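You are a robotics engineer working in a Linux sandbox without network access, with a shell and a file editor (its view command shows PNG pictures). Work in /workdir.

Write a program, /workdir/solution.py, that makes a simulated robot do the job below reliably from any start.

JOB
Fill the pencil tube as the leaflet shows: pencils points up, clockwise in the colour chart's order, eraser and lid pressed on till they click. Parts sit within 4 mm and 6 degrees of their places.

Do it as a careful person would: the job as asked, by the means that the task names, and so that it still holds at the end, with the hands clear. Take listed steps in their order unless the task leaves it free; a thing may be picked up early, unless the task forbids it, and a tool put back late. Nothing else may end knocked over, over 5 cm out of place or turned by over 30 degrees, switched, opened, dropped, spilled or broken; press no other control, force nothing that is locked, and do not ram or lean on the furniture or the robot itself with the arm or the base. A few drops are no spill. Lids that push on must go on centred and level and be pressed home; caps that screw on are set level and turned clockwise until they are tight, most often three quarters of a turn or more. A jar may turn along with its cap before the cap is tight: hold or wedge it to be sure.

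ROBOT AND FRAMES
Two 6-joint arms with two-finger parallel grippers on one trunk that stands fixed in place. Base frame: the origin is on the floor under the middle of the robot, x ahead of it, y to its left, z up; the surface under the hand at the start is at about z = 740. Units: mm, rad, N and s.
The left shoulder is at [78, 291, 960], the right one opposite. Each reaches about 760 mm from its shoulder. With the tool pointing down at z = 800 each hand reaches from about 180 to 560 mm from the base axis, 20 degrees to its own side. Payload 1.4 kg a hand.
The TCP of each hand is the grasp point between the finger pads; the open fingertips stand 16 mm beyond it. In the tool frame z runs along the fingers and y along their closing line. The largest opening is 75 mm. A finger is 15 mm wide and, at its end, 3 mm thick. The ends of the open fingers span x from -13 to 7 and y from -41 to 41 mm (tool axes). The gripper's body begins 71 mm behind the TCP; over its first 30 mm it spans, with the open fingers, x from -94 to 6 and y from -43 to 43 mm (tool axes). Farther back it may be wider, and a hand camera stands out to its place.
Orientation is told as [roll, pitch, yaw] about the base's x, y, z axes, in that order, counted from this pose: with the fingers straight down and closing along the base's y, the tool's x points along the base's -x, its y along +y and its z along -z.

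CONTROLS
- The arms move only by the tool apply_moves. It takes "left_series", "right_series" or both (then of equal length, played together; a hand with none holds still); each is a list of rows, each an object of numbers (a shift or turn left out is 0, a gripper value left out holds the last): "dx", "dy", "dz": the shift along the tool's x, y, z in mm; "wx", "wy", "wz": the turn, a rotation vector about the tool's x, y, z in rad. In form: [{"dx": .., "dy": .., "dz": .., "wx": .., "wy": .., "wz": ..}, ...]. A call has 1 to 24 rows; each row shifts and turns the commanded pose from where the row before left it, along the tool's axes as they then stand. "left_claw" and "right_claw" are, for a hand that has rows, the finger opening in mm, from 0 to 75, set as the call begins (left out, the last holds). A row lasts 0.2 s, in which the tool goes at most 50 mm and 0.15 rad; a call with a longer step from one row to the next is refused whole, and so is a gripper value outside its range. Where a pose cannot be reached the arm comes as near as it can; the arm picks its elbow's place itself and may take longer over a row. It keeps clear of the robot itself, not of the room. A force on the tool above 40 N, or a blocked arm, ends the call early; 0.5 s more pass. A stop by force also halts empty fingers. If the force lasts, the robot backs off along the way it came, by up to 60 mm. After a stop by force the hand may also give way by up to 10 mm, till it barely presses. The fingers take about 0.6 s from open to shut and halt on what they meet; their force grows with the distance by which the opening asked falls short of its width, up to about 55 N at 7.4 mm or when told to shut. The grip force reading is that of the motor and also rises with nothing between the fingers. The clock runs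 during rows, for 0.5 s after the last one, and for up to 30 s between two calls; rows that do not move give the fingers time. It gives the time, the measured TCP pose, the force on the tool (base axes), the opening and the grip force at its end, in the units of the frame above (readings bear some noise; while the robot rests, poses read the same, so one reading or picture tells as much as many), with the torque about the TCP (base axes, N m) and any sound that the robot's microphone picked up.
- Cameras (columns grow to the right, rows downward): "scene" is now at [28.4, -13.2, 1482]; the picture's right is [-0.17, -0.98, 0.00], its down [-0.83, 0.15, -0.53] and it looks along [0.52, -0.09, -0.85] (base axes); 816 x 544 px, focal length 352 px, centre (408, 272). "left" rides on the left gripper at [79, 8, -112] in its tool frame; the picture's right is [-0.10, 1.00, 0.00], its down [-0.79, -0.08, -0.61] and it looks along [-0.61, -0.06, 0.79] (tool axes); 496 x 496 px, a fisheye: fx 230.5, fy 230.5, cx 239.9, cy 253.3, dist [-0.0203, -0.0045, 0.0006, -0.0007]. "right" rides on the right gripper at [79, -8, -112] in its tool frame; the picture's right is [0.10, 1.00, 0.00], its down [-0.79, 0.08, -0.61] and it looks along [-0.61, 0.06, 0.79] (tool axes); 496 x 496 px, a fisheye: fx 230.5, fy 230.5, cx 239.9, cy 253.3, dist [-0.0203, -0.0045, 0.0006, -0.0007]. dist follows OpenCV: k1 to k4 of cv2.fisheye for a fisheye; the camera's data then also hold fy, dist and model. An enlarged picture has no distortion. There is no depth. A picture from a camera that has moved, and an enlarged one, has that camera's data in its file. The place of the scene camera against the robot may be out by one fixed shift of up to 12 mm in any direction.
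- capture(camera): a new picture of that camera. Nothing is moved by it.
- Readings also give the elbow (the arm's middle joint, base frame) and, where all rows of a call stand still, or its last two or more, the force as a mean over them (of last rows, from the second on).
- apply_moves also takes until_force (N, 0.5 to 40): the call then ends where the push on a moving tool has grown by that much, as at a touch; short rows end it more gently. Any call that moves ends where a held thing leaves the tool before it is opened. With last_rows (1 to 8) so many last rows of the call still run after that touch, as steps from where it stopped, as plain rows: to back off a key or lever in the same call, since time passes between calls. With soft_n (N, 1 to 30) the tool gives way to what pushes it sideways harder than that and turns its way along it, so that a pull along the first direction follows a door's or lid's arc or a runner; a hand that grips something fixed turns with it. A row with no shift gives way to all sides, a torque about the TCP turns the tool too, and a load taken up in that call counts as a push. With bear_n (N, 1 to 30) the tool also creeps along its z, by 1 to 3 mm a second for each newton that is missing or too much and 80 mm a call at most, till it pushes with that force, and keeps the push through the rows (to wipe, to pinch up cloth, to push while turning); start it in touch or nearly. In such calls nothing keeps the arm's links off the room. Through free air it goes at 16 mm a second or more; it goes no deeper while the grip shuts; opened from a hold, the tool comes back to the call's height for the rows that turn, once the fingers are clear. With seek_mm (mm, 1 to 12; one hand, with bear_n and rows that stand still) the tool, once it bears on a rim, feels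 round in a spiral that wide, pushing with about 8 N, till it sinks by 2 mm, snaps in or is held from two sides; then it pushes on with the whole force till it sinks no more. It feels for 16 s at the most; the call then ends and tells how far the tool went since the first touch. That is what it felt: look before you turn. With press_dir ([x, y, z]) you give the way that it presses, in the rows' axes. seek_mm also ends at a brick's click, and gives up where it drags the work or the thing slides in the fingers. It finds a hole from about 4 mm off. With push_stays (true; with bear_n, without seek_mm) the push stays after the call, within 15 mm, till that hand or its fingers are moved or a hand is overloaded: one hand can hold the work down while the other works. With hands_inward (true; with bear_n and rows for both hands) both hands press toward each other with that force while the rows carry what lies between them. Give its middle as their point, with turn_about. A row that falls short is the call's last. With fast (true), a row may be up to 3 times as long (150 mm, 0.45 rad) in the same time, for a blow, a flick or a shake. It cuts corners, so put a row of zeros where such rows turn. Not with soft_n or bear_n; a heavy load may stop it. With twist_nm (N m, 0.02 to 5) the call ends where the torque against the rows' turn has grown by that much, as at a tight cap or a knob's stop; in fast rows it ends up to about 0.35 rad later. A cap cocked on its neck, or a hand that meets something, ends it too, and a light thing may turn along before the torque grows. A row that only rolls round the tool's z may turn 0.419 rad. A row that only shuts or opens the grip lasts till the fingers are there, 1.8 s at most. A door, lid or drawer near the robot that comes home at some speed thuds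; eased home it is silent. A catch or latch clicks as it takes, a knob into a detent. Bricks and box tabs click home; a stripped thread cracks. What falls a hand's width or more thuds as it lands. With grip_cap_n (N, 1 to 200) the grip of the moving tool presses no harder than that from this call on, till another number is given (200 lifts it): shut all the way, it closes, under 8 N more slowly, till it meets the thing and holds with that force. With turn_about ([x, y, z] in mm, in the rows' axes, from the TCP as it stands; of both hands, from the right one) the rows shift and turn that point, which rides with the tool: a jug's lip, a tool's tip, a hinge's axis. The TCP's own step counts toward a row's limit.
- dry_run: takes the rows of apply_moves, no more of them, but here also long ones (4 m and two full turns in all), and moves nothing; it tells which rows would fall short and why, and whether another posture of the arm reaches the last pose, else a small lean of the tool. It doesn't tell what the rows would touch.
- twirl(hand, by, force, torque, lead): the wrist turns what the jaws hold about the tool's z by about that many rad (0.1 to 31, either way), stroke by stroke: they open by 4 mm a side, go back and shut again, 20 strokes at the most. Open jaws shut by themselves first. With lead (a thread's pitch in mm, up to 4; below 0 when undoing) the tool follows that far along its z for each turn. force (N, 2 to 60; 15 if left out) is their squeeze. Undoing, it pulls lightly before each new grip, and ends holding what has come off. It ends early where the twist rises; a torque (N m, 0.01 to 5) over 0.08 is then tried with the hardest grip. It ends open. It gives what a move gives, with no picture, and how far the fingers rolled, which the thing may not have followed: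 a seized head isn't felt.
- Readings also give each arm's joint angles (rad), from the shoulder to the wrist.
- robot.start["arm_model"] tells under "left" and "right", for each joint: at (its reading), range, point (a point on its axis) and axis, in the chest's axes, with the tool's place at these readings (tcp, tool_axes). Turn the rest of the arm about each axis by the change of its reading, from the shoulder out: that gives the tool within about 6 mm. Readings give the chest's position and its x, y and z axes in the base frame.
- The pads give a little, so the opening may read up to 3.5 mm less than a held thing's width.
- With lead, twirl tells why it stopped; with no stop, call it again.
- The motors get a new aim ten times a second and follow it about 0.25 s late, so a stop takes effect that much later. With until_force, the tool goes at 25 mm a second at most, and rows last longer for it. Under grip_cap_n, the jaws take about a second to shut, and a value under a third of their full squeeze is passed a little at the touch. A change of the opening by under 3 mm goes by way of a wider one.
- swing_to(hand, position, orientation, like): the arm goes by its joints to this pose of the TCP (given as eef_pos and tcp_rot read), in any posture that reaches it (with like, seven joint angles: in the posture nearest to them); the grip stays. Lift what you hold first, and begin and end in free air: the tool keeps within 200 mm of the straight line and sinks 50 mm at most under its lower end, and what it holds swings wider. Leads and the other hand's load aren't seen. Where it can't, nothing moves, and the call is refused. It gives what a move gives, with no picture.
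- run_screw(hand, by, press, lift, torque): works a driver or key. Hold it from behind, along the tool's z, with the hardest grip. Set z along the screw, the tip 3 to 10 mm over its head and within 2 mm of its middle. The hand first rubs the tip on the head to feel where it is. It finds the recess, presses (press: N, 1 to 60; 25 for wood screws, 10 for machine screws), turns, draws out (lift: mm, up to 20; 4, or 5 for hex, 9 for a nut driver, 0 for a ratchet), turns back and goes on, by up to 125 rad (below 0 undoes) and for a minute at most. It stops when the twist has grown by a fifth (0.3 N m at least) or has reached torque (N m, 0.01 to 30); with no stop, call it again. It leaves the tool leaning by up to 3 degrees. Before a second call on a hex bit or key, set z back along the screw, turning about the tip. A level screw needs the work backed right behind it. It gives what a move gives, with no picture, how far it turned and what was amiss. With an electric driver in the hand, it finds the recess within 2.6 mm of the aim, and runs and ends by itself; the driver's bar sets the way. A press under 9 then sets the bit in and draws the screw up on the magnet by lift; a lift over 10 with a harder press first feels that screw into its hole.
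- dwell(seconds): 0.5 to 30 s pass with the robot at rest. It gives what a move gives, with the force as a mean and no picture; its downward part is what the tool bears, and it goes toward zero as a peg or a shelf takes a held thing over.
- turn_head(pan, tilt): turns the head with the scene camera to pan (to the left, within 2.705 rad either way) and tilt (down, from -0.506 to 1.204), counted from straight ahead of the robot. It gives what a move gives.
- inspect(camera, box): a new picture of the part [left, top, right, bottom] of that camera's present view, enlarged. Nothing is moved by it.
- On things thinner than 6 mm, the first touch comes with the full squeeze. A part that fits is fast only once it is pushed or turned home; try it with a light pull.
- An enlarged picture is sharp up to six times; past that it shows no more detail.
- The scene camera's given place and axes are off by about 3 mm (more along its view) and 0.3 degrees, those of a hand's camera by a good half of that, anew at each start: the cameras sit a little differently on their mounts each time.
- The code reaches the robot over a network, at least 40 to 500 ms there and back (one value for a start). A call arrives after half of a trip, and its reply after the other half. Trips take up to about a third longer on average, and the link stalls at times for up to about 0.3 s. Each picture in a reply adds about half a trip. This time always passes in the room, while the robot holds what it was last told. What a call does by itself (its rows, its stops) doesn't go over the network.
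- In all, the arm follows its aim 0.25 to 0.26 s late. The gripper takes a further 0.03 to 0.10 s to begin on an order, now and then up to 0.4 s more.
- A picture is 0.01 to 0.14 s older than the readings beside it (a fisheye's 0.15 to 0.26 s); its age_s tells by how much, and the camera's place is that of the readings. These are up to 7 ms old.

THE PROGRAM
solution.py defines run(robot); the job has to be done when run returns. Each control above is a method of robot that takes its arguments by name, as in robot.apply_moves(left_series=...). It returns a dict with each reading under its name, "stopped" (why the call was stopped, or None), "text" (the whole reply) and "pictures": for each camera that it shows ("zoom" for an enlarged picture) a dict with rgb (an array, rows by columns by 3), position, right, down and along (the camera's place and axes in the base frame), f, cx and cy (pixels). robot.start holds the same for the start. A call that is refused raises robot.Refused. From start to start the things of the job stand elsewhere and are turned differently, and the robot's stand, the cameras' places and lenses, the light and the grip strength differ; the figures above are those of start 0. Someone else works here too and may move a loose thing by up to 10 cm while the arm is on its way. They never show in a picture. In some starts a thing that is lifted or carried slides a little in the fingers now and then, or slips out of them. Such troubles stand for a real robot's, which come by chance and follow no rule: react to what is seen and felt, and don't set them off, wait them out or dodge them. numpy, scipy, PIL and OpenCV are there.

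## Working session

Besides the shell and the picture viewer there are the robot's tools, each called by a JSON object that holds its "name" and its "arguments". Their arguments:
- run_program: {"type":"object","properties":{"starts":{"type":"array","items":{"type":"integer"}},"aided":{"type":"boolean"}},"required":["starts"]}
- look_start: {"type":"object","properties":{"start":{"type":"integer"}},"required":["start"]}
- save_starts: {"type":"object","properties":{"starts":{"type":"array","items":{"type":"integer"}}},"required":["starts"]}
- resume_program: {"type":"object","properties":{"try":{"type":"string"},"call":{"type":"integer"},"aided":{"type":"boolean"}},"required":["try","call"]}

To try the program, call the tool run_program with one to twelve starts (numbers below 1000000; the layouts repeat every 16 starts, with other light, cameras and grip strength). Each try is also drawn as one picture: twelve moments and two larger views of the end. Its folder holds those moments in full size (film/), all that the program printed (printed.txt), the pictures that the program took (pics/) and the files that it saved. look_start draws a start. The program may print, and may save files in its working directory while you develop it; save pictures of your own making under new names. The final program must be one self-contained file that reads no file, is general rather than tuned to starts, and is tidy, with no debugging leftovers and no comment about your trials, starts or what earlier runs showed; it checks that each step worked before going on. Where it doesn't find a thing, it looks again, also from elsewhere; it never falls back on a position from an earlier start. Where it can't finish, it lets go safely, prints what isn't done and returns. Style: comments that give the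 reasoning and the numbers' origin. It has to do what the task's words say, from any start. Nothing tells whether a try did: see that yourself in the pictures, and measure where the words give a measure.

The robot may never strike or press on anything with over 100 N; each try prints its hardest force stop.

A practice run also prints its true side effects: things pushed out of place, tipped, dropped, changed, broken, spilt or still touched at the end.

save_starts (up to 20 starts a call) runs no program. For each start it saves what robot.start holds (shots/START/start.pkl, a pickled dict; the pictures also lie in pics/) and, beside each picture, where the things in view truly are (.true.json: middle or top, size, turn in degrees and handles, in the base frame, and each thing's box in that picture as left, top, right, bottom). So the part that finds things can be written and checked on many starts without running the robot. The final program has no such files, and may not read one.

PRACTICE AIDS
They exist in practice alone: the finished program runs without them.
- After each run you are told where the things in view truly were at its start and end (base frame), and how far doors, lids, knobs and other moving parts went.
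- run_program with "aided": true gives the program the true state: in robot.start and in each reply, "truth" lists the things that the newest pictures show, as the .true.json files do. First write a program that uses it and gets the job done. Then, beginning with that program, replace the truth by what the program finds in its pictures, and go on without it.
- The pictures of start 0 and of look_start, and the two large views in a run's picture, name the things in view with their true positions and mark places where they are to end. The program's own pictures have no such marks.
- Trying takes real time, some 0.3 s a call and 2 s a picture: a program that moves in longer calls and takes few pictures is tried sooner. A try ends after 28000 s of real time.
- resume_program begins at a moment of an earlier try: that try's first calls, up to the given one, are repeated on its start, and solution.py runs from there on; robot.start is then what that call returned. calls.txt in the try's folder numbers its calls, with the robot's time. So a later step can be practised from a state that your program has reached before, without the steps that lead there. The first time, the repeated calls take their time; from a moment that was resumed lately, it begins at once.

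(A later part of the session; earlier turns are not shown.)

{"name": "resume_program", "arguments": {"try": "015_start2", "call": 26, "aided": true}}

```text
start 2: the program ran to its end; ended at 366 s after 254 calls; force stops 0; side effects: pt eraser is still touched; picture: runs/016_start2/film.png
truly, at the start (base frame, mm): round stone holder middle [459.0, -99.0, 755.0], turned 98.0 degrees; short card tube middle [550.0, -284.0, 790.0], turned 104.0 degrees; ten-hole insert middle [378.0, -262.0, 796.0], turned 13.0 degrees; red drawing pencil middle [520.0, 151.0, 761.0], turned -90.0 degrees; orange drawing pencil middle [520.0, 55.0, 761.0], turned -90.0 degrees; yellow drawing pencil middle [520.0, 223.0, 761.0], turned -90.0 degrees; green drawing pencil middle [520.0, 103.0, 761.0], turned -90.0 degrees; teal drawing pencil middle [520.0, 7.0, 761.0], turned -90.0 degrees; blue drawing pencil middle [520.0, 175.0, 761.0], turned -90.0 degrees; purple drawing pencil middle [520.0, 79.0, 761.0], turned -90.0 degrees; pink drawing pencil middle [520.0, 199.0, 761.0], turned -90.0 degrees; brown drawing pencil middle [520.0, 31.0, 761.0], turned -90.0 degrees; black drawing pencil middle [520.0, 127.0, 761.0], turned -90.0 degrees; round cap eraser middle [649.0, -183.0, 752.0], turned 30.0 degrees; tall clear lid middle [422.0, -488.0, 801.0], turned -89.0 degrees; pencil tray middle [520.0, 115.0, 750.0], turned -90.0 degrees
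truly, at the end (base frame, mm): round stone holder middle [459.0, -99.0, 755.0], turned 98.0 degrees; short card tube middle [460.0, -98.0, 794.0], turned 137.0 degrees; ten-hole insert middle [461.0, -98.0, 810.0], turned 60.0 degrees; red drawing pencil middle [520.0, 151.0, 761.0], turned -90.0 degrees; orange drawing pencil middle [520.0, 55.0, 761.0], turned -90.0 degrees; yellow drawing pencil middle [520.0, 223.0, 761.0], turned -90.0 degrees; green drawing pencil middle [520.0, 103.0, 761.0], turned -90.0 degrees; teal drawing pencil middle [520.0, 7.0, 761.0], turned -90.0 degrees; blue drawing pencil middle [520.0, 175.0, 761.0], turned -90.0 degrees; purple drawing pencil middle [520.0, 79.0, 761.0], turned -90.0 degrees; pink drawing pencil middle [520.0, 199.0, 761.0], turned -90.0 degrees; brown drawing pencil middle [520.0, 31.0, 761.0], turned -90.0 degrees; black drawing pencil middle [520.0, 127.0, 761.0], turned -90.0 degrees; round cap eraser middle [465.0, -93.0, 878.0], turned 73.0 degrees; tall clear lid middle [422.0, -488.0, 801.0], turned -89.0 degrees; tube tray middle [515.0, -290.0, 747.0], turned -90.0 degrees
```

```bash
cd /workdir/runs; cat $(ls -d */ | tail -1)log.txt
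```

```text
26 ##### tube
27 LOOK scene f2280 tube:q0.90/160 d0.2  (0.3s)
27 == take tube
28 TRAVEL right t=98.8 to [ 501.2 -306.3  914.3] room 1.05 w74.9 
29 LOOK right f397 tube:q0.81/156 d9.4  (0.3s)
30  steer r [  9.8   5.8 -24. ] -> [1.7 1.4 1.1] [ -5.4  -5.8 -58.2] F[-0.1  0.7  2. ] w74.9  
31  steer r [ 11.5   7.2 -22.9] -> [2.1 1.3 0.1] [ -22.    11.4 -134.6] F[-3.1  0.5  1.2] w74.9  
32 LOOK right f704 tube:q0.76/162 d1.9  (0.3s)
33  steer r [ 15.3   5.7 -34.3] -> [2.3 1.2 1.1] [ 1.1 -0.6  6. ] F[-3.8 -0.3  1.2] w74.9  
34 LOOK right f645 tube:q0.59/156 d1.9  (0.2s)
35  steer r [ 13.2   6.8 -27. ] -> [-0.7  0.4 -0.2] [ -8.7   6.4 -78.6] F[-6.4  0.4  0.9] w74.9  
36  steer r [-0.7  0.4 -0.2] -> [-2.6 -0.4 -1.1] [-16.1  10.  -77.5] F[-4.6  0.5  2.4] w74.9  
37  steer r [-2.6 -0.4 -1.1] -> [1.8 0.2 0.4] [ -7.7  -5.9 -92. ] F[-4.2  0.6  0.7] w74.9  
38  steer r [1.8 0.2 0.4] -> [ 0.9 -0.  -0. ] [ -9.8  -2.4 -86.6] F[-2.   0.3  1.1] w74.9  
39  steer r [ 0.9 -0.  -0. ] -> [ 0.6 -0.3 -0.2] [ -9.8  -2.4 -86.6] F[-3.7  0.6  0.7] w74.9  
40  steer r [ 0.6 -0.3 -0.2] -> [-0.7 -0.  -1.1] [ -7.4   6.2 -91.5] F[-0.4  0.1 -0.1] w74.9  
41  steer r [-0.7 -0.  -1.1] -> [-0.9  0.4 -0.4] [ -6.6   6.5 -90.9] F[-2.2  0.   1.9] w74.9  
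42 LOOK right f570 tube:q0.86/156 d1.8  (0.3s)
43  steer r [-1.9  0.9 -1.1] -> [-0.6  0.2 -0.7] [ -8.2  -0.8 -97.6] F[-4.2 -0.3  1.2] w74.9  
44  steer r [-0.6  0.2 -0.7] -> [0.7 0.3 2.3] [ -8.2  -7.2 -96.4] F[-3.9  0.3  0.5] w74.9  
45  steer r [0.7 0.3 2.3] -> [0.6 1.2 1.2] [-12.6  -6.8 -88.2] F[ 1.6 -0.3 -1.6] w74.9  
46  steer r [0.6 1.2 1.2] -> [ 0.2 -0.8  1.2] [ -12.4   -2.3 -108.5] F[ 0.4  1.1 -2.4] w74.9  
47  steer r [ 0.2 -0.8  1.2] -> [ 0.1 -0.6  1.1] [-11.3  -4.1 -95.5] F[ 3.5 -0.3 -2.4] w74.9  
48  steer r [ 0.1 -0.6  1.1] -> [0.1 0.  1.1] [-11.3  -4.  -93.5] F[-0.7  0.6 -1.3] w74.9  
49  steer r [0.1 0.  1.1] -> [0.1 0.5 1.2] [-11.4  -4.1 -95.5] F[-0.6  0.  -0.9] w74.9  
50 CLAW right (0, 12) w54.4 grip 14.3 F[0.8 0.4 0.2] 
51  steer r [ 0.  0. 35.] -> [-0.7 -0.2  1.6] [-0.8  1.   0. ] F[ 0.1  1.1 -3.4] w54.4  
51 == enter holder 0.9026502493696928 30
52 TRAVEL right t=126.5 to [ 463.6 -110.5  848.9] room 1.14 w54.4 
53 LOOK right f417 tube:q0.99/56 d0.8 holder:q0.68/98 d5.7 | rel [ 1.5 -6.3 54. ] lean [11.5 19.8] sd [0.74, 0.34, 0.55] (0.3s)
54 LOOK scene f2271 tube:q0.94/19 d1.7 holder:q0.72/99 d0.4 | rel [ 1.3 -7.2 55.1] lean [3.8 4.7] sd [0.74, 0.29, 0.4] (0.3s)
55  steer r [-0.7  3.6 -9.5] -> [2.2 1.5 2.2] [  4.  -16.  -35.5] F[-3.1 -1.5  0.6] w54.4  
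56  steer r [ 1.5  5.2 -7.3] -> [ 1.   1.2 -0.9] [ -2.3 -10.4 -73.4] F[-2.1 -0.8  1.8] w54.4  
57  steer r [ 1.   1.2 -0.9] -> [-0.3 -0.1 -1.4] [-10.7  -8.3 -70.5] F[-1.9 -0.2  1.6] w54.4  
58  steer r [-0.3 -0.1 -1.4] -> [-0.9 -0.4 -1.3] [-10.6  -6.5 -71.4] F[-1.2 -1.2  1.3] w54.4  
59  steer r [-0.9 -0.4 -1.3] -> [ 0.4 -0.2  1. ] [ -8.4 -12.  -69.7] F[-3.7 -1.6  0.7] w54.4  
60  steer r [ 0.4 -0.2  1. ] -> [-0.1 -0.   0.8] [ -5.7  -8.2 -77.3] F[-2.1 -0.7  0.9] w54.4  
61  steer r [-0.1 -0.   0.8] -> [ 0.1 -0.2  0.6] [ -6.6  -9.4 -74.4] F[0.1 0.8 0.4] w54.4  
62  steer r [ 0.1 -0.2  0.6] -> [-0.  -0.1  0.5] [ -6.6  -9.4 -74.4] F[-0.6  0.5  0.6] w54.4  
63 LOOK right f547 tube:q0.98/56 d0.2 holder:q0.71/85 d0.8 | rel [ 0.   0.6 34.8] lean [ 9.8 -6.1] sd [0.29, 0.21, 0.38] (0.3s)
64 LOOK scene f2280 tube:q0.99/20 d0.9 holder:q0.77/86 d0.2 | rel [-0.1  0.  35.4] lean [  7.  -12.4] sd [0.2, 0.16, 0.31] (0.4s)
65  steer r [ 0.1 -0.  -3.4] -> [-0.2 -0.2  0.4] [-10.5  -5.9 -79.2] F[-4.1 -1.4  1.7] w54.4  
66  steer r [-0.2 -0.2  0.4] -> [-0.1  0.2  0.5] [ -9.9  -8.4 -80.3] F[-1.5 -0.3  0.1] w54.4  
67  steer r [-0.1  0.2  0.5] -> [-0.   0.   0.4] [-11.6  -9.  -76.4] F[-1.   0.   0.2] w54.4  
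68  steer r [-0.   0.   0.4] -> [ 0.1 -0.2  0.3] [-11.5  -9.  -76.4] F[-0.4 -0.3 -0.2] w54.4  
69  steer r [ 0.1 -0.2  0.3] -> [ 0.  -0.3  0.2] [-12.4  -8.4 -76.4] F[-0.3  0.  -0.4] w54.4  
70  steer r [ 0.  -0.3  0.2] -> [-0.4  0.2  0.1] [-11.1  -6.5 -79.7] F[-2.3  0.  -0.2] w54.4  
71  steer r [-0.4  0.2  0.1] -> [-0.1 -0.2 -0. ] [-12.4  -8.5 -78.4] F[-1.9 -0.1  0.2] w54.4  
72  steer r [-0.1 -0.2 -7. ] -> [ 0.5  0.5 -0.5] [ -7.8 -13.9 -82.6] F[-2.7 -0.6  1.4] w54.4 T 
73  steer r [ 0.5  0.5 -0.5] -> [ 0.1 -0.1 -1. ] [ -10.5   -8.7 -101.3] F[-3.  -1.6  0.3] w54.4 T 
74  steer r [ 0.1 -0.1 -1. ] -> [-0.1 -0.4 -1.1] [ -10.8   -5.6 -104.6] F[-1.8 -1.5  0.2] w54.4 T 
75 LOOK right f515 tube:q0.97/45 d0.8 holder:q0.69/86 d0.8 | rel [ 0.3  2.1 26.4] lean [  3.  -14.1] sd [0.4, 0.27, 0.44] (0.3s)
76 LOOK scene f2271 tube:hid holder:q0.75/67 d0.1 | rel [ 0.3  2.  26.4] lean [  2.7 -14.9] sd [0.41, 0.28, 0.45] (0.3s)
76 == sink holder 0.9026502493696928 0
77  steer r [-0.3 -2.  -5.7] -> [-0.5 -0.7 -1.5] [  -3.1    2.1 -131.6] F[-3.2 -0.6  1.2] w54.4 T 
78  steer r [-0.5 -0.7 -7.2] -> [ 0.2 -1.4 -1.5] [  -8.6  -11.9 -102.1] F[-2.4 -1.9  2. ] w54.4 T 
79  steer r [ 0.2 -1.4 -7.2] -> [-0.9 -1.2 -3. ] [  -1.8   -5.2 -121.6] F[-2.3 -0.2  3. ] w54.4 T 
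80  steer r [-0.9 -1.2 -4. ] -> [-0.9 -0.8 -3.2] [  -0.2   -2.6 -128.4] F[-2.2  0.2  2.8] w54.4 T 
81  steer r [-0.9 -0.8 -3.2] -> [-0.6 -0.6 -1.7] [   0.5   -5.1 -129.5] F[-2.9 -1.9  5.2] w54.4 push 3 T 
81 == let_go 75 holder
82 CLAW right (75,) w74.7 grip 0.2 F[ 0.6 -1.   0.1] 
83  steer r [-4.1 -7.1 18.6] -> [-2.7 -3.1 -3.1] [12.2  5.5 37.4] F[ 1.6  1.  -2.9] w74.7  
84  steer r [-5.4 -8.7 17. ] -> [-2.4 -1.9 -3.4] [ 29.9   3.1 100.8] F[ 1.8 -0.6 -2.5] w74.7  
85  steer r [ -7.7 -10.6  13.6] -> [-2.  -1.4 -2.7] [ 33.6   6.1 204.4] F[ 5.3  1.1 -0.2] w74.7  
86 TRAVEL right t=160.3 to [ 249.8 -540.7 1049.7] room 0.74 w74.7 
87 LOOK scene f2271 tube:q0.91/138 d1.4 holder:q0.81/97 d0.2 | rel [ 0.8 -0.6  9.5] lean [-6.7 -1.3] sd [0.47, 0.47, 0.72] (0.4s)
87 ##### insert
88 LOOK scene f2271 insert:q0.87/190 d0.7  (0.3s)
88 == take insert
89 TRAVEL right t=166.4 to [ 321.7 -273.5  950.8] room 0.70 w32.3 
90 LOOK right f801 insert:q0.84/183 d6.0  (0.3s)
91  steer r [ 14.5   1.1 -24.8] -> [2.6 0.7 3.8] [  4.3 -17.9  -0.8] F[-1.1 -0.6  2.3] w32.3  
92  steer r [ 17.2   1.8 -20.9] -> [ 1.4 -0.6  0.2] [ 4.2 -2.5 -6.5] F[0.8 0.4 2.8] w32.3  
93 LOOK right f723 insert:q0.78/183 d2.2  (0.3s)
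94  steer r [ 17.7   1.4 -32.8] -> [-1.1 -0.3 -1.1] [-0.2 10.1 18.8] F[-0.6 -0.6  2.9] w32.3  
95 LOOK right f622 insert:q0.85/180 d1.4  (0.3s)
96  steer r [ 10.4   1.1 -27.6] -> [ 2.4  0.2 -1. ] [  4.4 -14.4  17.3] F[-1.9 -0.3  2.9] w32.3  
97  steer r [ 2.4  0.2 -1. ] -> [1.1 0.3 0.4] [  5.1 -12.3  17.8] F[-2.7 -0.1  1.3] w32.3  
98 LOOK right f567 insert:q0.85/159 d1.1  (0.1s)
99 CLAW right (0, 25) w11.3 grip 25.6 F[-2.5 -1.2  1.9] 
100  steer r [ 0.  0. 35.] -> [3.7 1.  0.6] [-0.6 -5.7  1.6] F[ 1.   0.4 -4.2] w11.3  
100 == enter tube 0.901819655235331 88
101 TRAVEL right t=182.6 to [ 461.4 -110.4  959.2] room 0.86 w11.3 
102 LOOK right f548 insert:q0.88/56 d0.8 tube:q0.85/100 d1.3 holder:q0.70/63 d1.5 | rel [ -2.5  -3.2 110.1] lean [16.9  8.7] sd [0.47, 0.52, 0.6] (0.3s)
103 LOOK scene f2280 insert:q0.87/91 d0.4 tube:q0.92/107 d0.1 holder:q0.72/77 d0.1 | rel [ -2.4  -3.5 110.2] lean [16.8 13.6] sd [0.33, 0.47, 0.43] (0.4s)
104  steer r [ -0.1   4.3 -16.1] -> [-0.6  0.   1.2] [-3.2 -5.6 50.6] F[4.6 1.3 1.4] w11.3  
105  steer r [-0.6  0.   1.2] -> [-1.3 -0.2  1.2] [-4.  -5.  50.6] F[ 1.6 -0.2 -0.7] w11.3  
106  steer r [-1.3 -0.2  1.2] -> [1.4 0.9 3.6] [ -1.5 -11.2  51.3] F[5.1 1.1 0.7] w11.3  
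107  steer r [1.4 0.9 3.6] -> [0.8 0.1 3.2] [-1.3 -4.  27.9] F[ 4.9  1.1 -0.8] w11.3  
108  steer r [0.8 0.1 3.2] -> [0.5 0.3 3. ] [-1.3 -2.2 23.1] F[ 2.4  1.4 -1.5] w11.3  
109  steer r [0.5 0.3 3. ] -> [-0.8  0.2 -1.3] [-5.4  7.1 22.6] F[4.7 2.5 0.3] w11.3  
110 LOOK right f790 insert:q0.99/32 d0.1 tube:q0.89/88 d1.6 holder:q0.81/21 d0.3 | rel [ 0.9  0.6 94.6] lean [-5.3  1.5] sd [0.41, 0.27, 0.44] (0.3s)
111 LOOK scene f2271 insert:q0.86/89 d0.6 tube:q0.86/103 d0.1 holder:q0.69/79 d0.1 | rel [ 0.5  0.2 94.9] lean [-6.3  3.7] sd [0.26, 0.27, 0.36] (0.3s)
112  steer r [-0.2 -0.5 -4.9] -> [ 1.1 -1.3  0.1] [2.9 0.6 3.3] F[-4.1 -1.5 -1. ] w11.3  
113  steer r [ 1.1 -1.3  0.1] -> [ 0.2 -0.5  2. ] [ 9.4  4.4 -6.7] F[-2.4 -0.6 -0.7] w11.3  
114  steer r [ 0.2 -0.5  2. ] -> [0.4 0.5 0.6] [ 6.4  0.1 11.3] F[ 2.3  0.2 -1.9] w11.3  
115  steer r [0.4 0.5 0.6] -> [ 0.7 -0.1  0.5] [ 5.5 -1.1 14.2] F[ 0.4  0.8 -2.1] w11.3  
116  steer r [ 0.7 -0.1  0.5] -> [ 0.7 -0.3  0.5] [ 6.4  0.1 11.3] F[ 1.6 -0.1 -1.9] w11.3  
117  steer r [ 0.7 -0.3  0.5] -> [0.3 0.1 0.3] [6.8 0.7 8.9] F[ 2.   1.  -1.8] w11.3  
118  steer r [ 0.3  0.1 -6.7] -> [-1.4 -0.2 -4.2] [6.1 3.2 8.1] F[-2.8 -1.5  0. ] w11.3 T 
119  steer r [-1.4 -0.2 -4.2] -> [-0.6 -0.2 -2.6] [ 7.7 -1.1  8.3] F[-3.3 -1.7 -0.9] w11.3 T 
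120  steer r [-0.6 -0.2 -2.6] -> [-0.6 -0.7 -2.5] [ 7.7 -1.1  6.3] F[-2.8 -1.2  0.1] w11.3 T 
121 LOOK right f783 insert:q0.98/17 d0.1 tube:q0.91/92 d1.0 holder:q0.81/24 d0.4 | rel [ 1.6  0.1 86.4] lean [7.5 5.4] sd [0.53, 0.28, 0.8] (0.3s)
122 LOOK scene f2280 insert:q0.86/74 d0.9 tube:q0.89/101 d0.1 holder:q0.70/80 d0.1 | rel [ 1.  -0.3 86.1] lean [9.5 4.6] sd [0.27, 0.28, 0.5] (0.3s)
123  steer r [-1.  -0.4  3.9] -> [-1.4  0.1 -3.8] [-1.  -4.3 56.5] F[ 4.4  0.9 -0.5] w11.3  
124  steer r [-1.4  0.1 -3.8] -> [-1.   0.1 -2.4] [-0.9 -7.3 61.8] F[-1.6 -1.3  0.4] w11.3  
125  steer r [-1.   0.1 -2.4] -> [-0.3 -0.1 -0.7] [ -0.7 -11.7  61.5] F[-3.7 -1.1  0.1] w11.3  
126  steer r [-0.3 -0.1 -0.7] -> [-0.4 -0.1  0.2] [ -0.1 -14.2  63.3] F[-4.  -2.5 -0.5] w11.3  
127  steer r [-0.4 -0.1  0.2] -> [0.1 0.8 1.3] [  2.4 -17.4  64.7] F[-2.3 -1.6  0. ] w11.3  
128  steer r [0.1 0.8 1.3] -> [-0.2 -0.3 -1. ] [ -5.2 -17.1  73.4] F[ 4.3  1.8 -1. ] w11.3  
129  steer r [-0.2 -0.3 -1. ] -> [-0.5 -0.5 -1.2] [ -3.6 -12.2  68.8] F[-3.3 -0.2 -0.5] w11.3  
130  steer r [-0.5 -0.5 -8.2] -> [-0.9  0.5 -2.4] [ 9.6 -9.2 24.2] F[-1.  -1.4  0.2] w11.3 T 
131  steer r [-0.9  0.5 -2.4] -> [-0.2  0.1 -1.6] [  9.6 -12.3  21.4] F[-3.7 -0.3  0. ] w11.3 T 
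132  steer r [-0.2  0.1 -1.6] -> [ 0.  -0.1 -1.7] [  8.6 -13.6  23.3] F[ 0.6 -0.7  0.6] w11.3 T 
133 LOOK right f798 insert:q0.92/15 d0.8 tube:q0.90/94 d0.2 holder:q0.82/23 d0.3 | rel [ 0.8  0.1 84.5] lean [14.3 -0.8] sd [0.64, 0.26, 0.93] (0.3s)
134 LOOK scene f2280 insert:q0.83/71 d1.3 tube:q0.90/100 d0.1 holder:q0.74/80 d0.1 | rel [ 0.1 -0.2 83.7] lean [18.6 -0.1] sd [0.28, 0.27, 0.55] (0.5s)
134 == sink tube 0.901819655235331 0
135  steer r [-0.2  0.1 -7.4] -> [0.1 0.1 1.3] [ 4.4 -4.  28.8] F[6.1 1.6 0.7] w11.3 T 
136  steer r [ 0.1  0.2 -6.1] -> [-1.2  0.7 -2. ] [ 13.9   5.2 -15.1] F[-2.4 -0.5  0.3] w11.3 T 
137  steer r [-1.2  0.7 -9.4] -> [-0.3 -1.  -2.8] [12.5 -8.6 -4.7] F[-2.  -1.3  0.9] w11.3 T 
138  steer r [ -0.3  -1.  -10.2] -> [-2.9 -2.5 -8.7] [ 3.6 11.2 -7. ] F[2.6 0.4 8.6] w11.3 T 
139  steer r [ -2.9  -2.5 -16.2] -> [ -6.6  -5.8 -15.7] [ -9.2  24.5 -11.2] F[ 0.7 -0.1 10. ] w11.4 T 
140  steer r [ -6.6  -5.8 -23.1] -> [-4.1 -3.5 -4.6] [-11.3  20.7  20.6] F[-0.6  0.1  0.6] w11.3 T 
141  steer r [ -4.   -3.5 -12.1] -> [-3.7 -3.7 -6.8] [-10.7  11.6  29.3] F[-2.  -1.   1.5] w11.3 T 
142  steer r [ -3.7  -3.7 -14.2] -> [-4.  -4.  -7.1] [-3.4 10.1 11. ] F[-2.5 -0.2  1. ] w11.3 T 
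143  steer r [ -4.   -4.  -14.5] -> [-4.1 -4.1 -7.3] [ 1.4  5.5 -6.1] F[-1.6 -0.7  2.8] w11.3 T 
144  steer r [ -4.   -4.1 -14.7] -> [-4.2 -3.4 -3.3] [-9.  17.2 29.3] F[2.5 1.2 1.4] w11.3 T 
145  steer r [ -4.2  -3.4 -10.8] -> [-3.8 -3.2 -1.8] [-4.4  8.5 30.2] F[-2.8 -0.9  1.8] w11.3 T 
146  steer r [-3.8 -3.2 -2.8] -> [-3.7 -3.4 -3. ] [-3.7  9.6 22.4] F[-1.4  0.8  0.4] w11.3 T 
147  steer r [-3.7 -3.4 -3. ] -> [-3.3 -3.2 -2.8] [-2.9 11.3  9.1] F[-1.1  0.7 -0.2] w11.3 push 3 T 
147 == let_go 32 tube
148 CLAW right (32,) w32.1 grip 0.1 F[-0.2 -0.7  1.4] 
149  steer r [-5.2 -6.6 18.4] -> [-2.6 -2.2 -3.1] [ 1.8  9.3 36.1] F[ 1.   0.2 -1.6] w32.1  
150  steer r [-6.5 -7.6 16.9] -> [-0.6 -0.7 -1.7] [12.6  6.3 96.5] F[ 2.8  0.2 -1. ] w32.1  
151  steer r [-7.1 -8.3 15.2] -> [-1.6 -0.2 -0.7] [ 23.8   6.5 156.1] F[ 2.4  0.5 -1.8] w32.1  
152 TRAVEL right t=237.7 to [ 254.9 -535.  1051.3] room 0.74 w32.1 
153 LOOK scene f2271 insert:q0.87/106 d3.8 tube:q0.86/138 d0.5 | rel [ 1.5 -0.8  2.1] lean [-8.9  5.7] sd [0.41, 0.78, 1.1] (0.4s)
153 ##### eraser
154 LOOK scene f2271 eraser:q0.93/34 d1.2  (0.2s)
154 == take eraser
155 TRAVEL right t=245.4 to [ 597.2 -198.4  876.9] room 1.04 w40.1 
156 LOOK right f1819 eraser:q0.93/34 d3.9  (0.2s)
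157  steer r [ 11.6   0.3 -27.5] -> [-1.5 -1.9 -5.5] [-4.6 14.3 13.7] F[-7.6 -1.3 -0.4] w40.1  
158  steer r [ 10.   -1.6 -33. ] -> [ 1.8 -0.6 -0.1] [ 3.1 -3.9 48. ] F[-8.2 -1.3  0.7] w40.1  
159 LOOK right f1850 eraser:q0.94/34 d3.4  (0.2s)
160  steer r [ 19.8   3.2 -34.1] -> [-0.2  0.7 -4.7] [ 6.2  2.8 53.2] F[-9.1 -2.   0.9] w40.1  
161  steer r [-0.2  0.7 -4.7] -> [-0.8 -0.2 -3.3] [ 0.6  3.9 59.2] F[-5.4 -1.2  2.2] w40.1  
162 LOOK right f1850 eraser:q0.94/34 d2.2  (0.2s)
163  steer r [ 10.3   2.3 -32. ] -> [ 0.8  0.2 -0.8] [-0.8 -1.  62.2] F[-9.1 -2.6  1.8] w40.1  
164  steer r [ 0.8  0.2 -0.8] -> [-0.6  0.5 -0.9] [-2.9  1.8 63.1] F[-2.5  0.5  1.3] w40.1  
165  steer r [-0.6  0.5 -0.9] -> [-1.7 -1.8 -1.3] [ 0.8 12.4 34.6] F[-4.3 -0.6  2.2] w40.1  
166  steer r [-1.7 -1.8 -1.3] -> [-0.2 -0.4 -0.8] [ 5.3  4.  52.3] F[-2.6 -1.1  0.6] w40.1  
167  steer r [-0.2 -0.4 -0.8] -> [1.3 0.2 0.9] [ 7.4 -4.8 50.9] F[-7.6 -2.3  3.3] w40.1  
168  steer r [1.3 0.2 0.9] -> [1.1 0.4 0.1] [ 7.  -2.8 48.9] F[-8.  -1.5  2.8] w40.1  
169  steer r [1.1 0.4 0.1] -> [-1.5  0.1 -0.8] [ 3.2  6.7 53.2] F[-0.7  0.   1.4] w40.1  
170 LOOK right f1624 eraser:q0.88/34 d1.7  (0.2s)
171  steer r [-1.2  0.4  0.4] -> [1.8 0.4 1.7] [ 0.7 -5.4 62.3] F[-7.3 -2.2 -0.2] w40.1  
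172  steer r [1.8 0.4 1.7] -> [-2.3 -0.1 -0. ] [-3.3 10.1 63.1] F[1.7 0.7 1.3] w40.1  
173  steer r [-2.3 -0.1 -0. ] -> [-0.8 -0.4  0.5] [ 4.   5.1 44.3] F[-2.7 -1.   0.2] w40.1  
174  steer r [-0.8 -0.4  0.5] -> [1.5 0.2 1.3] [ 7.5 -3.4 37. ] F[-7.7 -1.7  2.1] w40.1  
175  steer r [1.5 0.2 1.3] -> [1.4 0.4 1. ] [11.9 -1.6 31.4] F[-6.5 -1.4 -0.1] w40.1  
176  steer r [1.4 0.4 1. ] -> [0.9 0.1 0.8] [ 8.7 -1.2 37.1] F[-3.5 -0.8 -0.3] w40.1  
177  steer r [0.9 0.1 0.8] -> [0.5 0.1 0.8] [ 8.3  0.8 36.1] F[-4.9 -0.9  0.8] w40.1  
178 CLAW right (0, 25) w15.6 grip 22.1 F[-7.2 -1.3  0.3] 
179  steer r [ 0.  0. 35.] -> [0.  0.5 4. ] [-2.4  9.7  1.4] F[ 3.5  0.8 -1.8] w15.6  
179 == enter insert 0.9001473544895022 112
180 TRAVEL right t=273.8 to [ 463.9 -107.1  909.4] room 1.11 w15.6 
181 LOOK right f584 eraser:q0.94/18 d1.2 insert:q0.81/101 d3.3 tube:q0.84/122 d1.2 | rel [  1.5  -4.3 137.3] lean [-2.1 11.9] sd [0.98, 0.4, 0.44] (0.5s)
182 LOOK scene f2271 eraser:hid insert:q0.79/110 d0.1 tube:q0.85/138 d0.2 | rel [  1.5  -4.3 137.3] lean [-2.1 11.6] sd [0.99, 0.43, 0.44] (0.4s)
183  steer r [ -4.4   0.9 -19.3] -> [0.1 1.  2.9] [ 5.9 -9.5  5.3] F[ 0.5 -0.3  2.4] w15.6  
184  steer r [0.1 1.  2.9] -> [ 0.4 -0.9  1.2] [-4.9 -6.8 -4.4] F[ 3.4  1.6 -0.1] w15.6  
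185 LOOK right f797 eraser:q0.88/18 d0.2 insert:q0.85/97 d1.4 tube:q0.73/96 d0.3 | rel [  0.4   1.3 115.7] lean [ 0.4 -5. ] sd [0.74, 0.31, 0.31] (0.4s)
186 LOOK scene f2271 eraser:hid insert:q0.79/61 d0.1 tube:q0.95/109 d0.2 | rel [  0.4   1.3 115.7] lean [ 0.7 -4.8] sd [0.75, 0.34, 0.33] (0.4s)
187  steer r [ 1.  -1.1 -1.7] -> [1.  0.5 4.3] [ 12.5  -6.6 -26. ] F[-5.4 -1.6 -0.8] w15.6  
188  steer r [1.  0.5 4.3] -> [0.7 0.7 2.5] [ 11.4  -2.9 -27.3] F[ 0.5  0.1 -3.6] w15.6  
189  steer r [0.7 0.7 2.5] -> [0.1 0.2 0.2] [  6.7   0.7 -23.1] F[ 1.3 -0.6 -3.5] w15.6  
190  steer r [0.1 0.2 0.2] -> [-0.1 -0.2 -1.8] [  5.4   3.9 -18.9] F[ 2.4  0.8 -1.9] w15.6  
191  steer r [-0.1 -0.2 -1.8] -> [ 0.1 -0.6 -0.6] [  6.    1.4 -20.1] F[-1.4 -0.4  0. ] w15.6  
192  steer r [ 0.1 -0.6 -0.6] -> [ 0.3 -0.6 -0.7] [  3.9   0.1 -13.8] F[-2.  -1.4 -0.4] w15.6  
193  steer r [ 0.3 -0.6 -0.7] -> [ 0.  -0.1 -0.8] [ 6.7  0.2 -6.7] F[-2.6 -1.3 -0.6] w15.6  
194  steer r [ 0.1 -0.  -7.8] -> [-2.7 -1.3 -4.4] [ 3.6  4.5 -5.4] F[-4.5 -2.   1.8] w15.6 T 
195  steer r [-2.7 -1.3 -4.4] -> [-6.8 -3.2 -5.8] [-3.9 23.  -6.6] F[3.2 0.6 4.5] w15.6 T 
196  steer r [-6.8 -3.2 -5.8] -> [-4.3 -2.5 -4.4] [-1.  13.6 -8.8] F[-2.7 -1.4  3.3] w15.6 T 
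197 LOOK right f799 eraser:q0.93/17 d0.1 insert:q0.78/86 d1.0 tube:q0.76/92 d0.8 | rel [  3.5  -2.4 112.4] lean [-16.4  19.1] sd [0.74, 0.29, 0.32] (0.4s)
198 LOOK scene f2271 eraser:hid insert:q0.82/65 d0.4 tube:q0.94/108 d0.3 | rel [  3.1  -2.1 112.3] lean [-19.9  21.6] sd [0.75, 0.33, 0.34] (0.4s)
199  steer r [-3.4 -1.7  1.7] -> [-1.5 -1.2 -2.2] [-16.   15.9  22. ] F[ 3.   0.9 -1.5] w15.6  
200  steer r [-1.5 -1.2 -2.2] -> [ 0.1 -0.1 -0.2] [-8.3 11.2 14. ] F[-3.3 -1.7  0.4] w15.6  
201  steer r [ 0.1 -0.1 -0.2] -> [ 0.1  0.4 -0.3] [-6.  11.1 10.1] F[-3.4 -2.3 -0.7] w15.6  
202  steer r [ 0.1  0.4 -0.3] -> [-0.2  0.6 -0.7] [-5.9 11.1 14.1] F[-4.8 -0.6 -0.6] w15.6  
203  steer r [-0.2  0.6 -0.7] -> [ 0.1  0.  -0.8] [-10.7   8.   22.2] F[-3.5 -1.9  0.4] w15.6  
204  steer r [ 0.1  0.  -0.8] -> [ 0.3  0.1 -0.2] [-9.2  6.7 20.2] F[-5.6 -1.9 -0.1] w15.6  
205  steer r [ 0.3  0.1 -0.2] -> [ 0.3 -0.  -0.1] [-9.2  6.7 20.2] F[-2.  -0.8 -0.6] w15.6  
206  steer r [ 0.3 -0.  -7.1] -> [-1.6 -1.2 -4.8] [-10.1  10.3  17.9] F[-4.8 -1.5  1. ] w15.6 T 
207  steer r [-1.6 -1.2 -4.8] -> [-1.7 -0.2 -4.8] [-6.9 11.4 12.2] F[-6.2 -1.5  0.8] w15.6 T 
208  steer r [-1.7 -0.2 -4.8] -> [-0.8 -0.9 -5. ] [-8.   8.3 13.9] F[-3.6 -2.   1.4] w15.6 T 
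209 LOOK right f826 eraser:q0.93/20 d0.0 insert:q0.84/84 d0.9 tube:q0.73/91 d0.1 | rel [  2.   -0.4 112.6] lean [-7.   3.5] sd [0.71, 0.29, 0.31] (0.4s)
210 LOOK scene f2271 eraser:hid insert:q0.82/62 d0.1 tube:q0.95/110 d0.1 | rel [  2.   -0.4 112.6] lean [-6.7  3.9] sd [0.72, 0.32, 0.32] (0.4s)
211  steer r [-1.4 -1.6  1.4] -> [-0.9 -0.7 -0.4] [-0.7  4.8 24.1] F[ 3.4  1.1 -2.4] w15.6  
212  steer r [-0.9 -0.7 -0.4] -> [-0. -0.  0.] [ 1.8  1.6 23.5] F[ 2.4  0.6 -1.4] w15.6  
213  steer r [-0. -0.  0.] -> [-0.  -0.1  0. ] [ 1.8  1.6 23.5] F[ 2.3  0.1 -0.6] w15.6  
214  steer r [-0.  -0.1  0. ] -> [-0.1 -0.2  0.1] [ 1.7  1.6 21.5] F[ 0.7 -1.1 -1.9] w15.6  
215  steer r [-0.1 -0.2  0.1] -> [-0.  -0.3  0.1] [-0.9 -0.3 28.3] F[-0.1  0.2 -0.8] w15.6  
216  steer r [-0.  -0.3  0.1] -> [-0.1 -0.1  0.2] [ 0.8  0.3 25.4] F[-2.6 -1.  -1.7] w15.6  
217  steer r [-0.1 -0.1  0.2] -> [-0.1 -0.3  0. ] [ 0.8  0.3 27.4] F[-0.5 -0.4 -1.4] w15.6  
218  steer r [-0.1 -0.3 -7. ] -> [-1.9 -0.9 -5.3] [-0.8  6.4 23.3] F[-5.5 -2.8  1.3] w15.6 T 
219  steer r [-1.9 -0.9 -5.3] -> [-1.2 -0.5 -4.8] [ 1.1  3.9 24.7] F[-5.3 -2.6  1.3] w15.6 T 
220  steer r [-1.2 -0.5 -4.8] -> [-1.1 -0.7 -4.5] [ 2.   2.  22.1] F[-5.3 -3.2  0.6] w15.6 T 
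221 LOOK right f834 eraser:q0.85/20 d0.2 insert:q0.80/85 d0.8 tube:q0.70/91 d0.3 | rel [  0.3  -0.4 111.6] lean [3.  1.5] sd [0.7, 0.28, 0.3] (0.5s)
222 LOOK scene f2271 eraser:hid insert:q0.80/62 d0.2 tube:q0.95/109 d0.3 | rel [ -0.   -0.3 111.5] lean [0.3 2.5] sd [0.71, 0.32, 0.32] (0.4s)
223  steer r [-0.2  0.1  2.5] -> [1.6 1.2 1.7] [ 3.5 -4.7 26.6] F[ 1.9 -0.1 -2.8] w15.6  
224  steer r [1.6 1.2 1.7] -> [-0.5  0.4  0.9] [-0.9  0.9 28.8] F[ 0.9  0.2 -2.4] w15.6  
225  steer r [-0.5  0.4  0.9] -> [-0.1 -0.1  1. ] [-4.3 -3.3 36.9] F[ 1.7 -0.2 -2.3] w15.6  
226  steer r [-0.1 -0.1  1. ] -> [-0.3  0.3  1.1] [-4.3 -3.4 36.9] F[-0.9 -0.6 -1. ] w15.6  
227  steer r [-0.3  0.3  1.1] -> [-0.1 -0.1  1.1] [-4.3 -3.3 36.9] F[-2.3 -1.5 -0.9] w15.6  
228  steer r [-0.1 -0.1  1.1] -> [-0.4  0.1  1. ] [-5.9 -2.1 36.9] F[-1.   0.3 -1.3] w15.6  
229  steer r [-0.4  0.1  1. ] -> [-0.3 -0.3  1. ] [-5.9 -2.1 36.9] F[ 0.1 -0.7 -1.5] w15.6  
230  steer r [-0.4 -0.3 -6. ] -> [-1.1  0.4 -4.4] [ 4.  11.7 -0.2] F[-5.7 -1.9  2.1] w15.6 T 
231  steer r [-1.1  0.4 -4.4] -> [-0.9 -0.1 -4.3] [ 3.  10.4 -1.3] F[-5.8 -2.7  1.3] w15.6 T 
232  steer r [-0.9 -0.1 -4.3] -> [-0.9  0.1 -4.1] [0.6 7.2 4.9] F[-3.3 -0.9  1.8] w15.6 T 
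233 LOOK right f842 eraser:q0.93/20 d0.0 insert:q0.86/83 d0.8 tube:q0.73/91 d0.2 | rel [  0.1  -0.3 111.3] lean [-3.1  7. ] sd [0.69, 0.28, 0.3] (0.3s)
234 LOOK scene f2271 eraser:hid insert:q0.88/62 d0.3 tube:q0.91/109 d0.5 | rel [ -0.3  -0.3 111.3] lean [-6.5  7.6] sd [0.7, 0.32, 0.31] (0.3s)
235  steer r [-0.   0.5  2.7] -> [-0.  -0.2  1.1] [-5.7  7.  14. ] F[ 0.1  0.1 -2.6] w15.6  
236  steer r [-0.  -0.2  1.1] -> [-0.2  0.1  1.2] [-6.6  7.6 12. ] F[ 1.1  0.4 -1.8] w15.6  
237  steer r [-0.2  0.1  1.2] -> [-0.3  0.2  1.2] [-7.6  6.3 14.9] F[ 0.8  0.1 -1.2] w15.6  
238  steer r [-0.3  0.2  1.2] -> [-0.2  0.2  1.3] [-6.7  5.8 17.9] F[-1.1 -0.5 -1.4] w15.6  
239  steer r [-0.2  0.2  1.3] -> [-0.2  0.4  1.2] [-10.3   2.8  25.5] F[-2.  -1.6 -2.2] w15.6  
240  steer r [-0.2  0.4  1.2] -> [ 0.2 -0.2  1.1] [-9.8  5.2 20.2] F[-0.3  0.4 -1.7] w15.6  
241  steer r [ 0.2 -0.2  1.1] -> [-0.1 -0.1  1. ] [-8.2  8.9 16.1] F[-0.2  0.8 -0.2] w15.6  
242  steer r [-0.1 -0.2 -6. ] -> [-2.  -1.6 -5.2] [-9.9 15.  10. ] F[-4.8 -2.2  2.2] w15.6 T 
243  steer r [-2.  -1.6 -5.2] -> [-1.2 -0.5 -4.7] [-3.4 12.4  1.5] F[-6.7 -2.3  0.5] w15.6 T 
244  steer r [-1.2 -0.5 -4.7] -> [-1.2 -0.3 -4.3] [-3.8 11.8  4. ] F[-6.1 -2.2  3.1] w15.6 T 
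245 LOOK right f834 eraser:q0.88/20 d0.0 insert:q0.85/83 d0.6 tube:q0.71/91 d0.2 | rel [  0.5  -0.2 111.5] lean [-10.7  13.3] sd [0.69, 0.28, 0.3] (0.4s)
246 LOOK scene f2271 eraser:hid insert:q0.78/63 d0.5 tube:q0.91/109 d0.6 | rel [ -0.1   0.1 111.4] lean [-14.7  15.9] sd [0.71, 0.32, 0.32] (0.4s)
247  steer r [0.2 0.  2.6] -> [0.  0.5 0.9] [-8.7 17.3 22.4] F[ 0.5  0.4 -2. ] w15.6  
248  steer r [0.  0.5 0.9] -> [0.3 0.  0.6] [-13.4  13.1  30. ] F[ 0.7  0.7 -2.3] w15.6  
249  steer r [0.3 0.  0.6] -> [ 0.2 -0.6  0.9] [-11.9  14.9  26.7] F[ 1.4  1.4 -0.9] w15.6  
250  steer r [ 0.2 -0.6  0.9] -> [-0.1  0.3  1.1] [-11.9  13.2  35.6] F[ 1.3 -0.6 -1. ] w15.6  
251  steer r [-0.1  0.3  1.1] -> [-0.2 -0.4 -1.3] [-14.2  15.1  37.6] F[ 2.  -0.1 -2.5] w15.6  
252  steer r [-0.2 -0.4 -1.3] -> [ 0.  -0.3  1.7] [-12.   13.2  36.6] F[-4.9 -2.7  1.5] w15.6  
253  steer r [ 0.  -0.3  1.7] -> [ 0.  -0.6  1.3] [-9.8 14.3 32.3] F[-2.6 -1.2  0. ] w15.6  
254  steer r [-0.1 -0.7 -5.7] -> [-0.6 -0.9 -5.3] [-7.9 18.5 24.6] F[-6.1 -3.   1. ] w15.6 T 
255  steer r [-0.6 -0.9 -5.3] -> [-1.4 -0.6 -5.3] [-5.8 21.5 18.5] F[-5.8 -2.1  2.2] w15.6 T 
256  steer r [-1.4 -0.6 -5.3] -> [-1.1 -1.  -5.2] [-8.1 18.4 23.7] F[-6.3 -2.3  3. ] w15.6 T 
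257 LOOK right f826 eraser:q0.89/20 d0.1 insert:q0.86/88 d1.6 tube:q0.74/89 d0.1 | rel [  1.9  -1.2 112.9] lean [-13.8  14.6] sd [0.69, 0.29, 0.3] (0.4s)
258 LOOK scene f2280 eraser:hid insert:q0.79/66 d0.3 tube:q0.94/113 d0.1 | rel [  2.3  -1.2 112.9] lean [-10.6  14.8] sd [0.71, 0.32, 0.32] (0.4s)
259  steer r [-2.2 -1.4  1.2] -> [-2.1 -0.6 -0.4] [-2.1 10.9 49.4] F[ 2.   0.4 -3.1] w15.6  
260  steer r [-2.1 -0.6 -0.4] -> [-1.6 -0.5 -0.1] [-1.5  8.4 52.3] F[-0.7 -1.3 -2.7] w15.6  
261  steer r [-1.6 -0.5 -0.1] -> [-1.2 -0.2 -0. ] [-3.9  7.2 53.6] F[ 0.3 -0.3 -2.1] w15.6  
262  steer r [-1.2 -0.2 -0. ] -> [-0.9 -0.4 -0. ] [-3.3  4.7 56.5] F[ 1.  -0.2  0. ] w15.6  
263  steer r [-0.9 -0.4 -0. ] -> [-0.6 -0.1  0.3] [-4.4  3.5 58.4] F[-1.   0.  -1.7] w15.6  
264  steer r [-0.6 -0.1  0.3] -> [-0.5  0.1  0.3] [-3.9  1.  59.3] F[-2.2 -0.6 -2.1] w15.6  
265  steer r [-0.5  0.1  0.3] -> [-0.5  0.2  0.1] [-5.9 -1.4 67.1] F[ 2.4  0.9 -0.7] w15.6  
266  steer r [-0.5  0.1 -6.9] -> [-1.  -1.  -5.5] [ 1.  13.1 17.5] F[-5.4 -2.9  3. ] w15.6 T 
267  steer r [-1.  -1.  -5.5] -> [-1.6 -0.5 -5.3] [ 2.2 16.7  9.3] F[-6.4 -2.9  3.6] w15.6 T 
268  steer r [-1.6 -0.5 -5.3] -> [-1.4 -0.9 -5.5] [ 2.1 14.8 11.2] F[-4.7 -2.2  2.2] w15.6 T 
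269 LOOK right f818 eraser:q0.94/20 d0.0 insert:q0.84/85 d0.3 tube:q0.74/91 d0.3 | rel [  1.9  -1.1 112.7] lean [0.5 9.3] sd [0.68, 0.29, 0.3] (0.4s)
270 LOOK scene f2280 eraser:hid insert:q0.70/64 d0.3 tube:q0.91/113 d0.2 | rel [  2.1  -1.3 112.7] lean [2.8 7.4] sd [0.7, 0.32, 0.32] (0.4s)
271  steer r [-2.2 -1.2  1.3] -> [1.7 1.6 0.5] [ 18.2 -10.    5.4] F[ 0.6  0.1 -2.7] w15.6  
272  steer r [1.7 1.6 0.5] -> [1.2 0.3 0.1] [ 10.7 -13.1  17.5] F[-2.8 -1.  -1.7] w15.6  
273  steer r [1.2 0.3 0.1] -> [-2.1 -0.5 -1.1] [ 5.8  0.1 17.7] F[-1.5 -0.8 -2. ] w15.6  
274  steer r [-2.1 -0.5 -1.1] -> [-0.1  0.6 -0.4] [ 7.6 -8.8 18.7] F[-2.  -0.4 -1.8] w15.6  
275  steer r [-0.1  0.6 -0.4] -> [-0.  -0.1 -0.6] [ 5.9 -3.9  4. ] F[-1.2  0.5 -1.7] w15.6  
276  steer r [-0.  -0.1 -7.6] -> [-1.3 -1.9 -5.5] [ 4.9 -0.2 -1.2] F[-4.3 -1.9  2.2] w15.6 T 
277  steer r [-1.3 -1.9 -5.5] -> [-5.3 -4.2 -6.3] [-10.8  15.2  19.4] F[4.  0.6 5.6] w15.6 T 
278  steer r [-5.3 -4.2 -6.3] -> [-5.7 -3.1 -6.4] [-12.4  16.4  23.4] F[4.  1.5 4.6] w15.6 T 
279 LOOK right f770 eraser:q0.89/20 d0.1 insert:q0.85/98 d1.9 tube:q0.72/96 d0.7 | rel [  5.2  -1.3 112.6] lean [-25.9   8.7] sd [0.7, 0.29, 0.3] (0.3s)
280 LOOK scene f2271 eraser:hid insert:q0.79/68 d0.3 tube:q0.92/111 d0.3 | rel [  4.8  -1.2 112.5] lean [-28.9   9.7] sd [0.72, 0.33, 0.32] (0.4s)
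Traceback (most recent call last):
  File "/workdir/dev/h.py", line 61, in f
    ck(s);log(f'{spy.n} == {nm}',*[x for x in a if isinstance(x,(str,float,int))]);return o(s,*a,**k)
                                                                                          ~^^^^^^^^^^
  File "/workdir/dev/sol.py", line 1238, in enter
    raise Setback(f"the {arm.holds} does not go into the {base}")
sol.Setback: the eraser does not go into the insert
```

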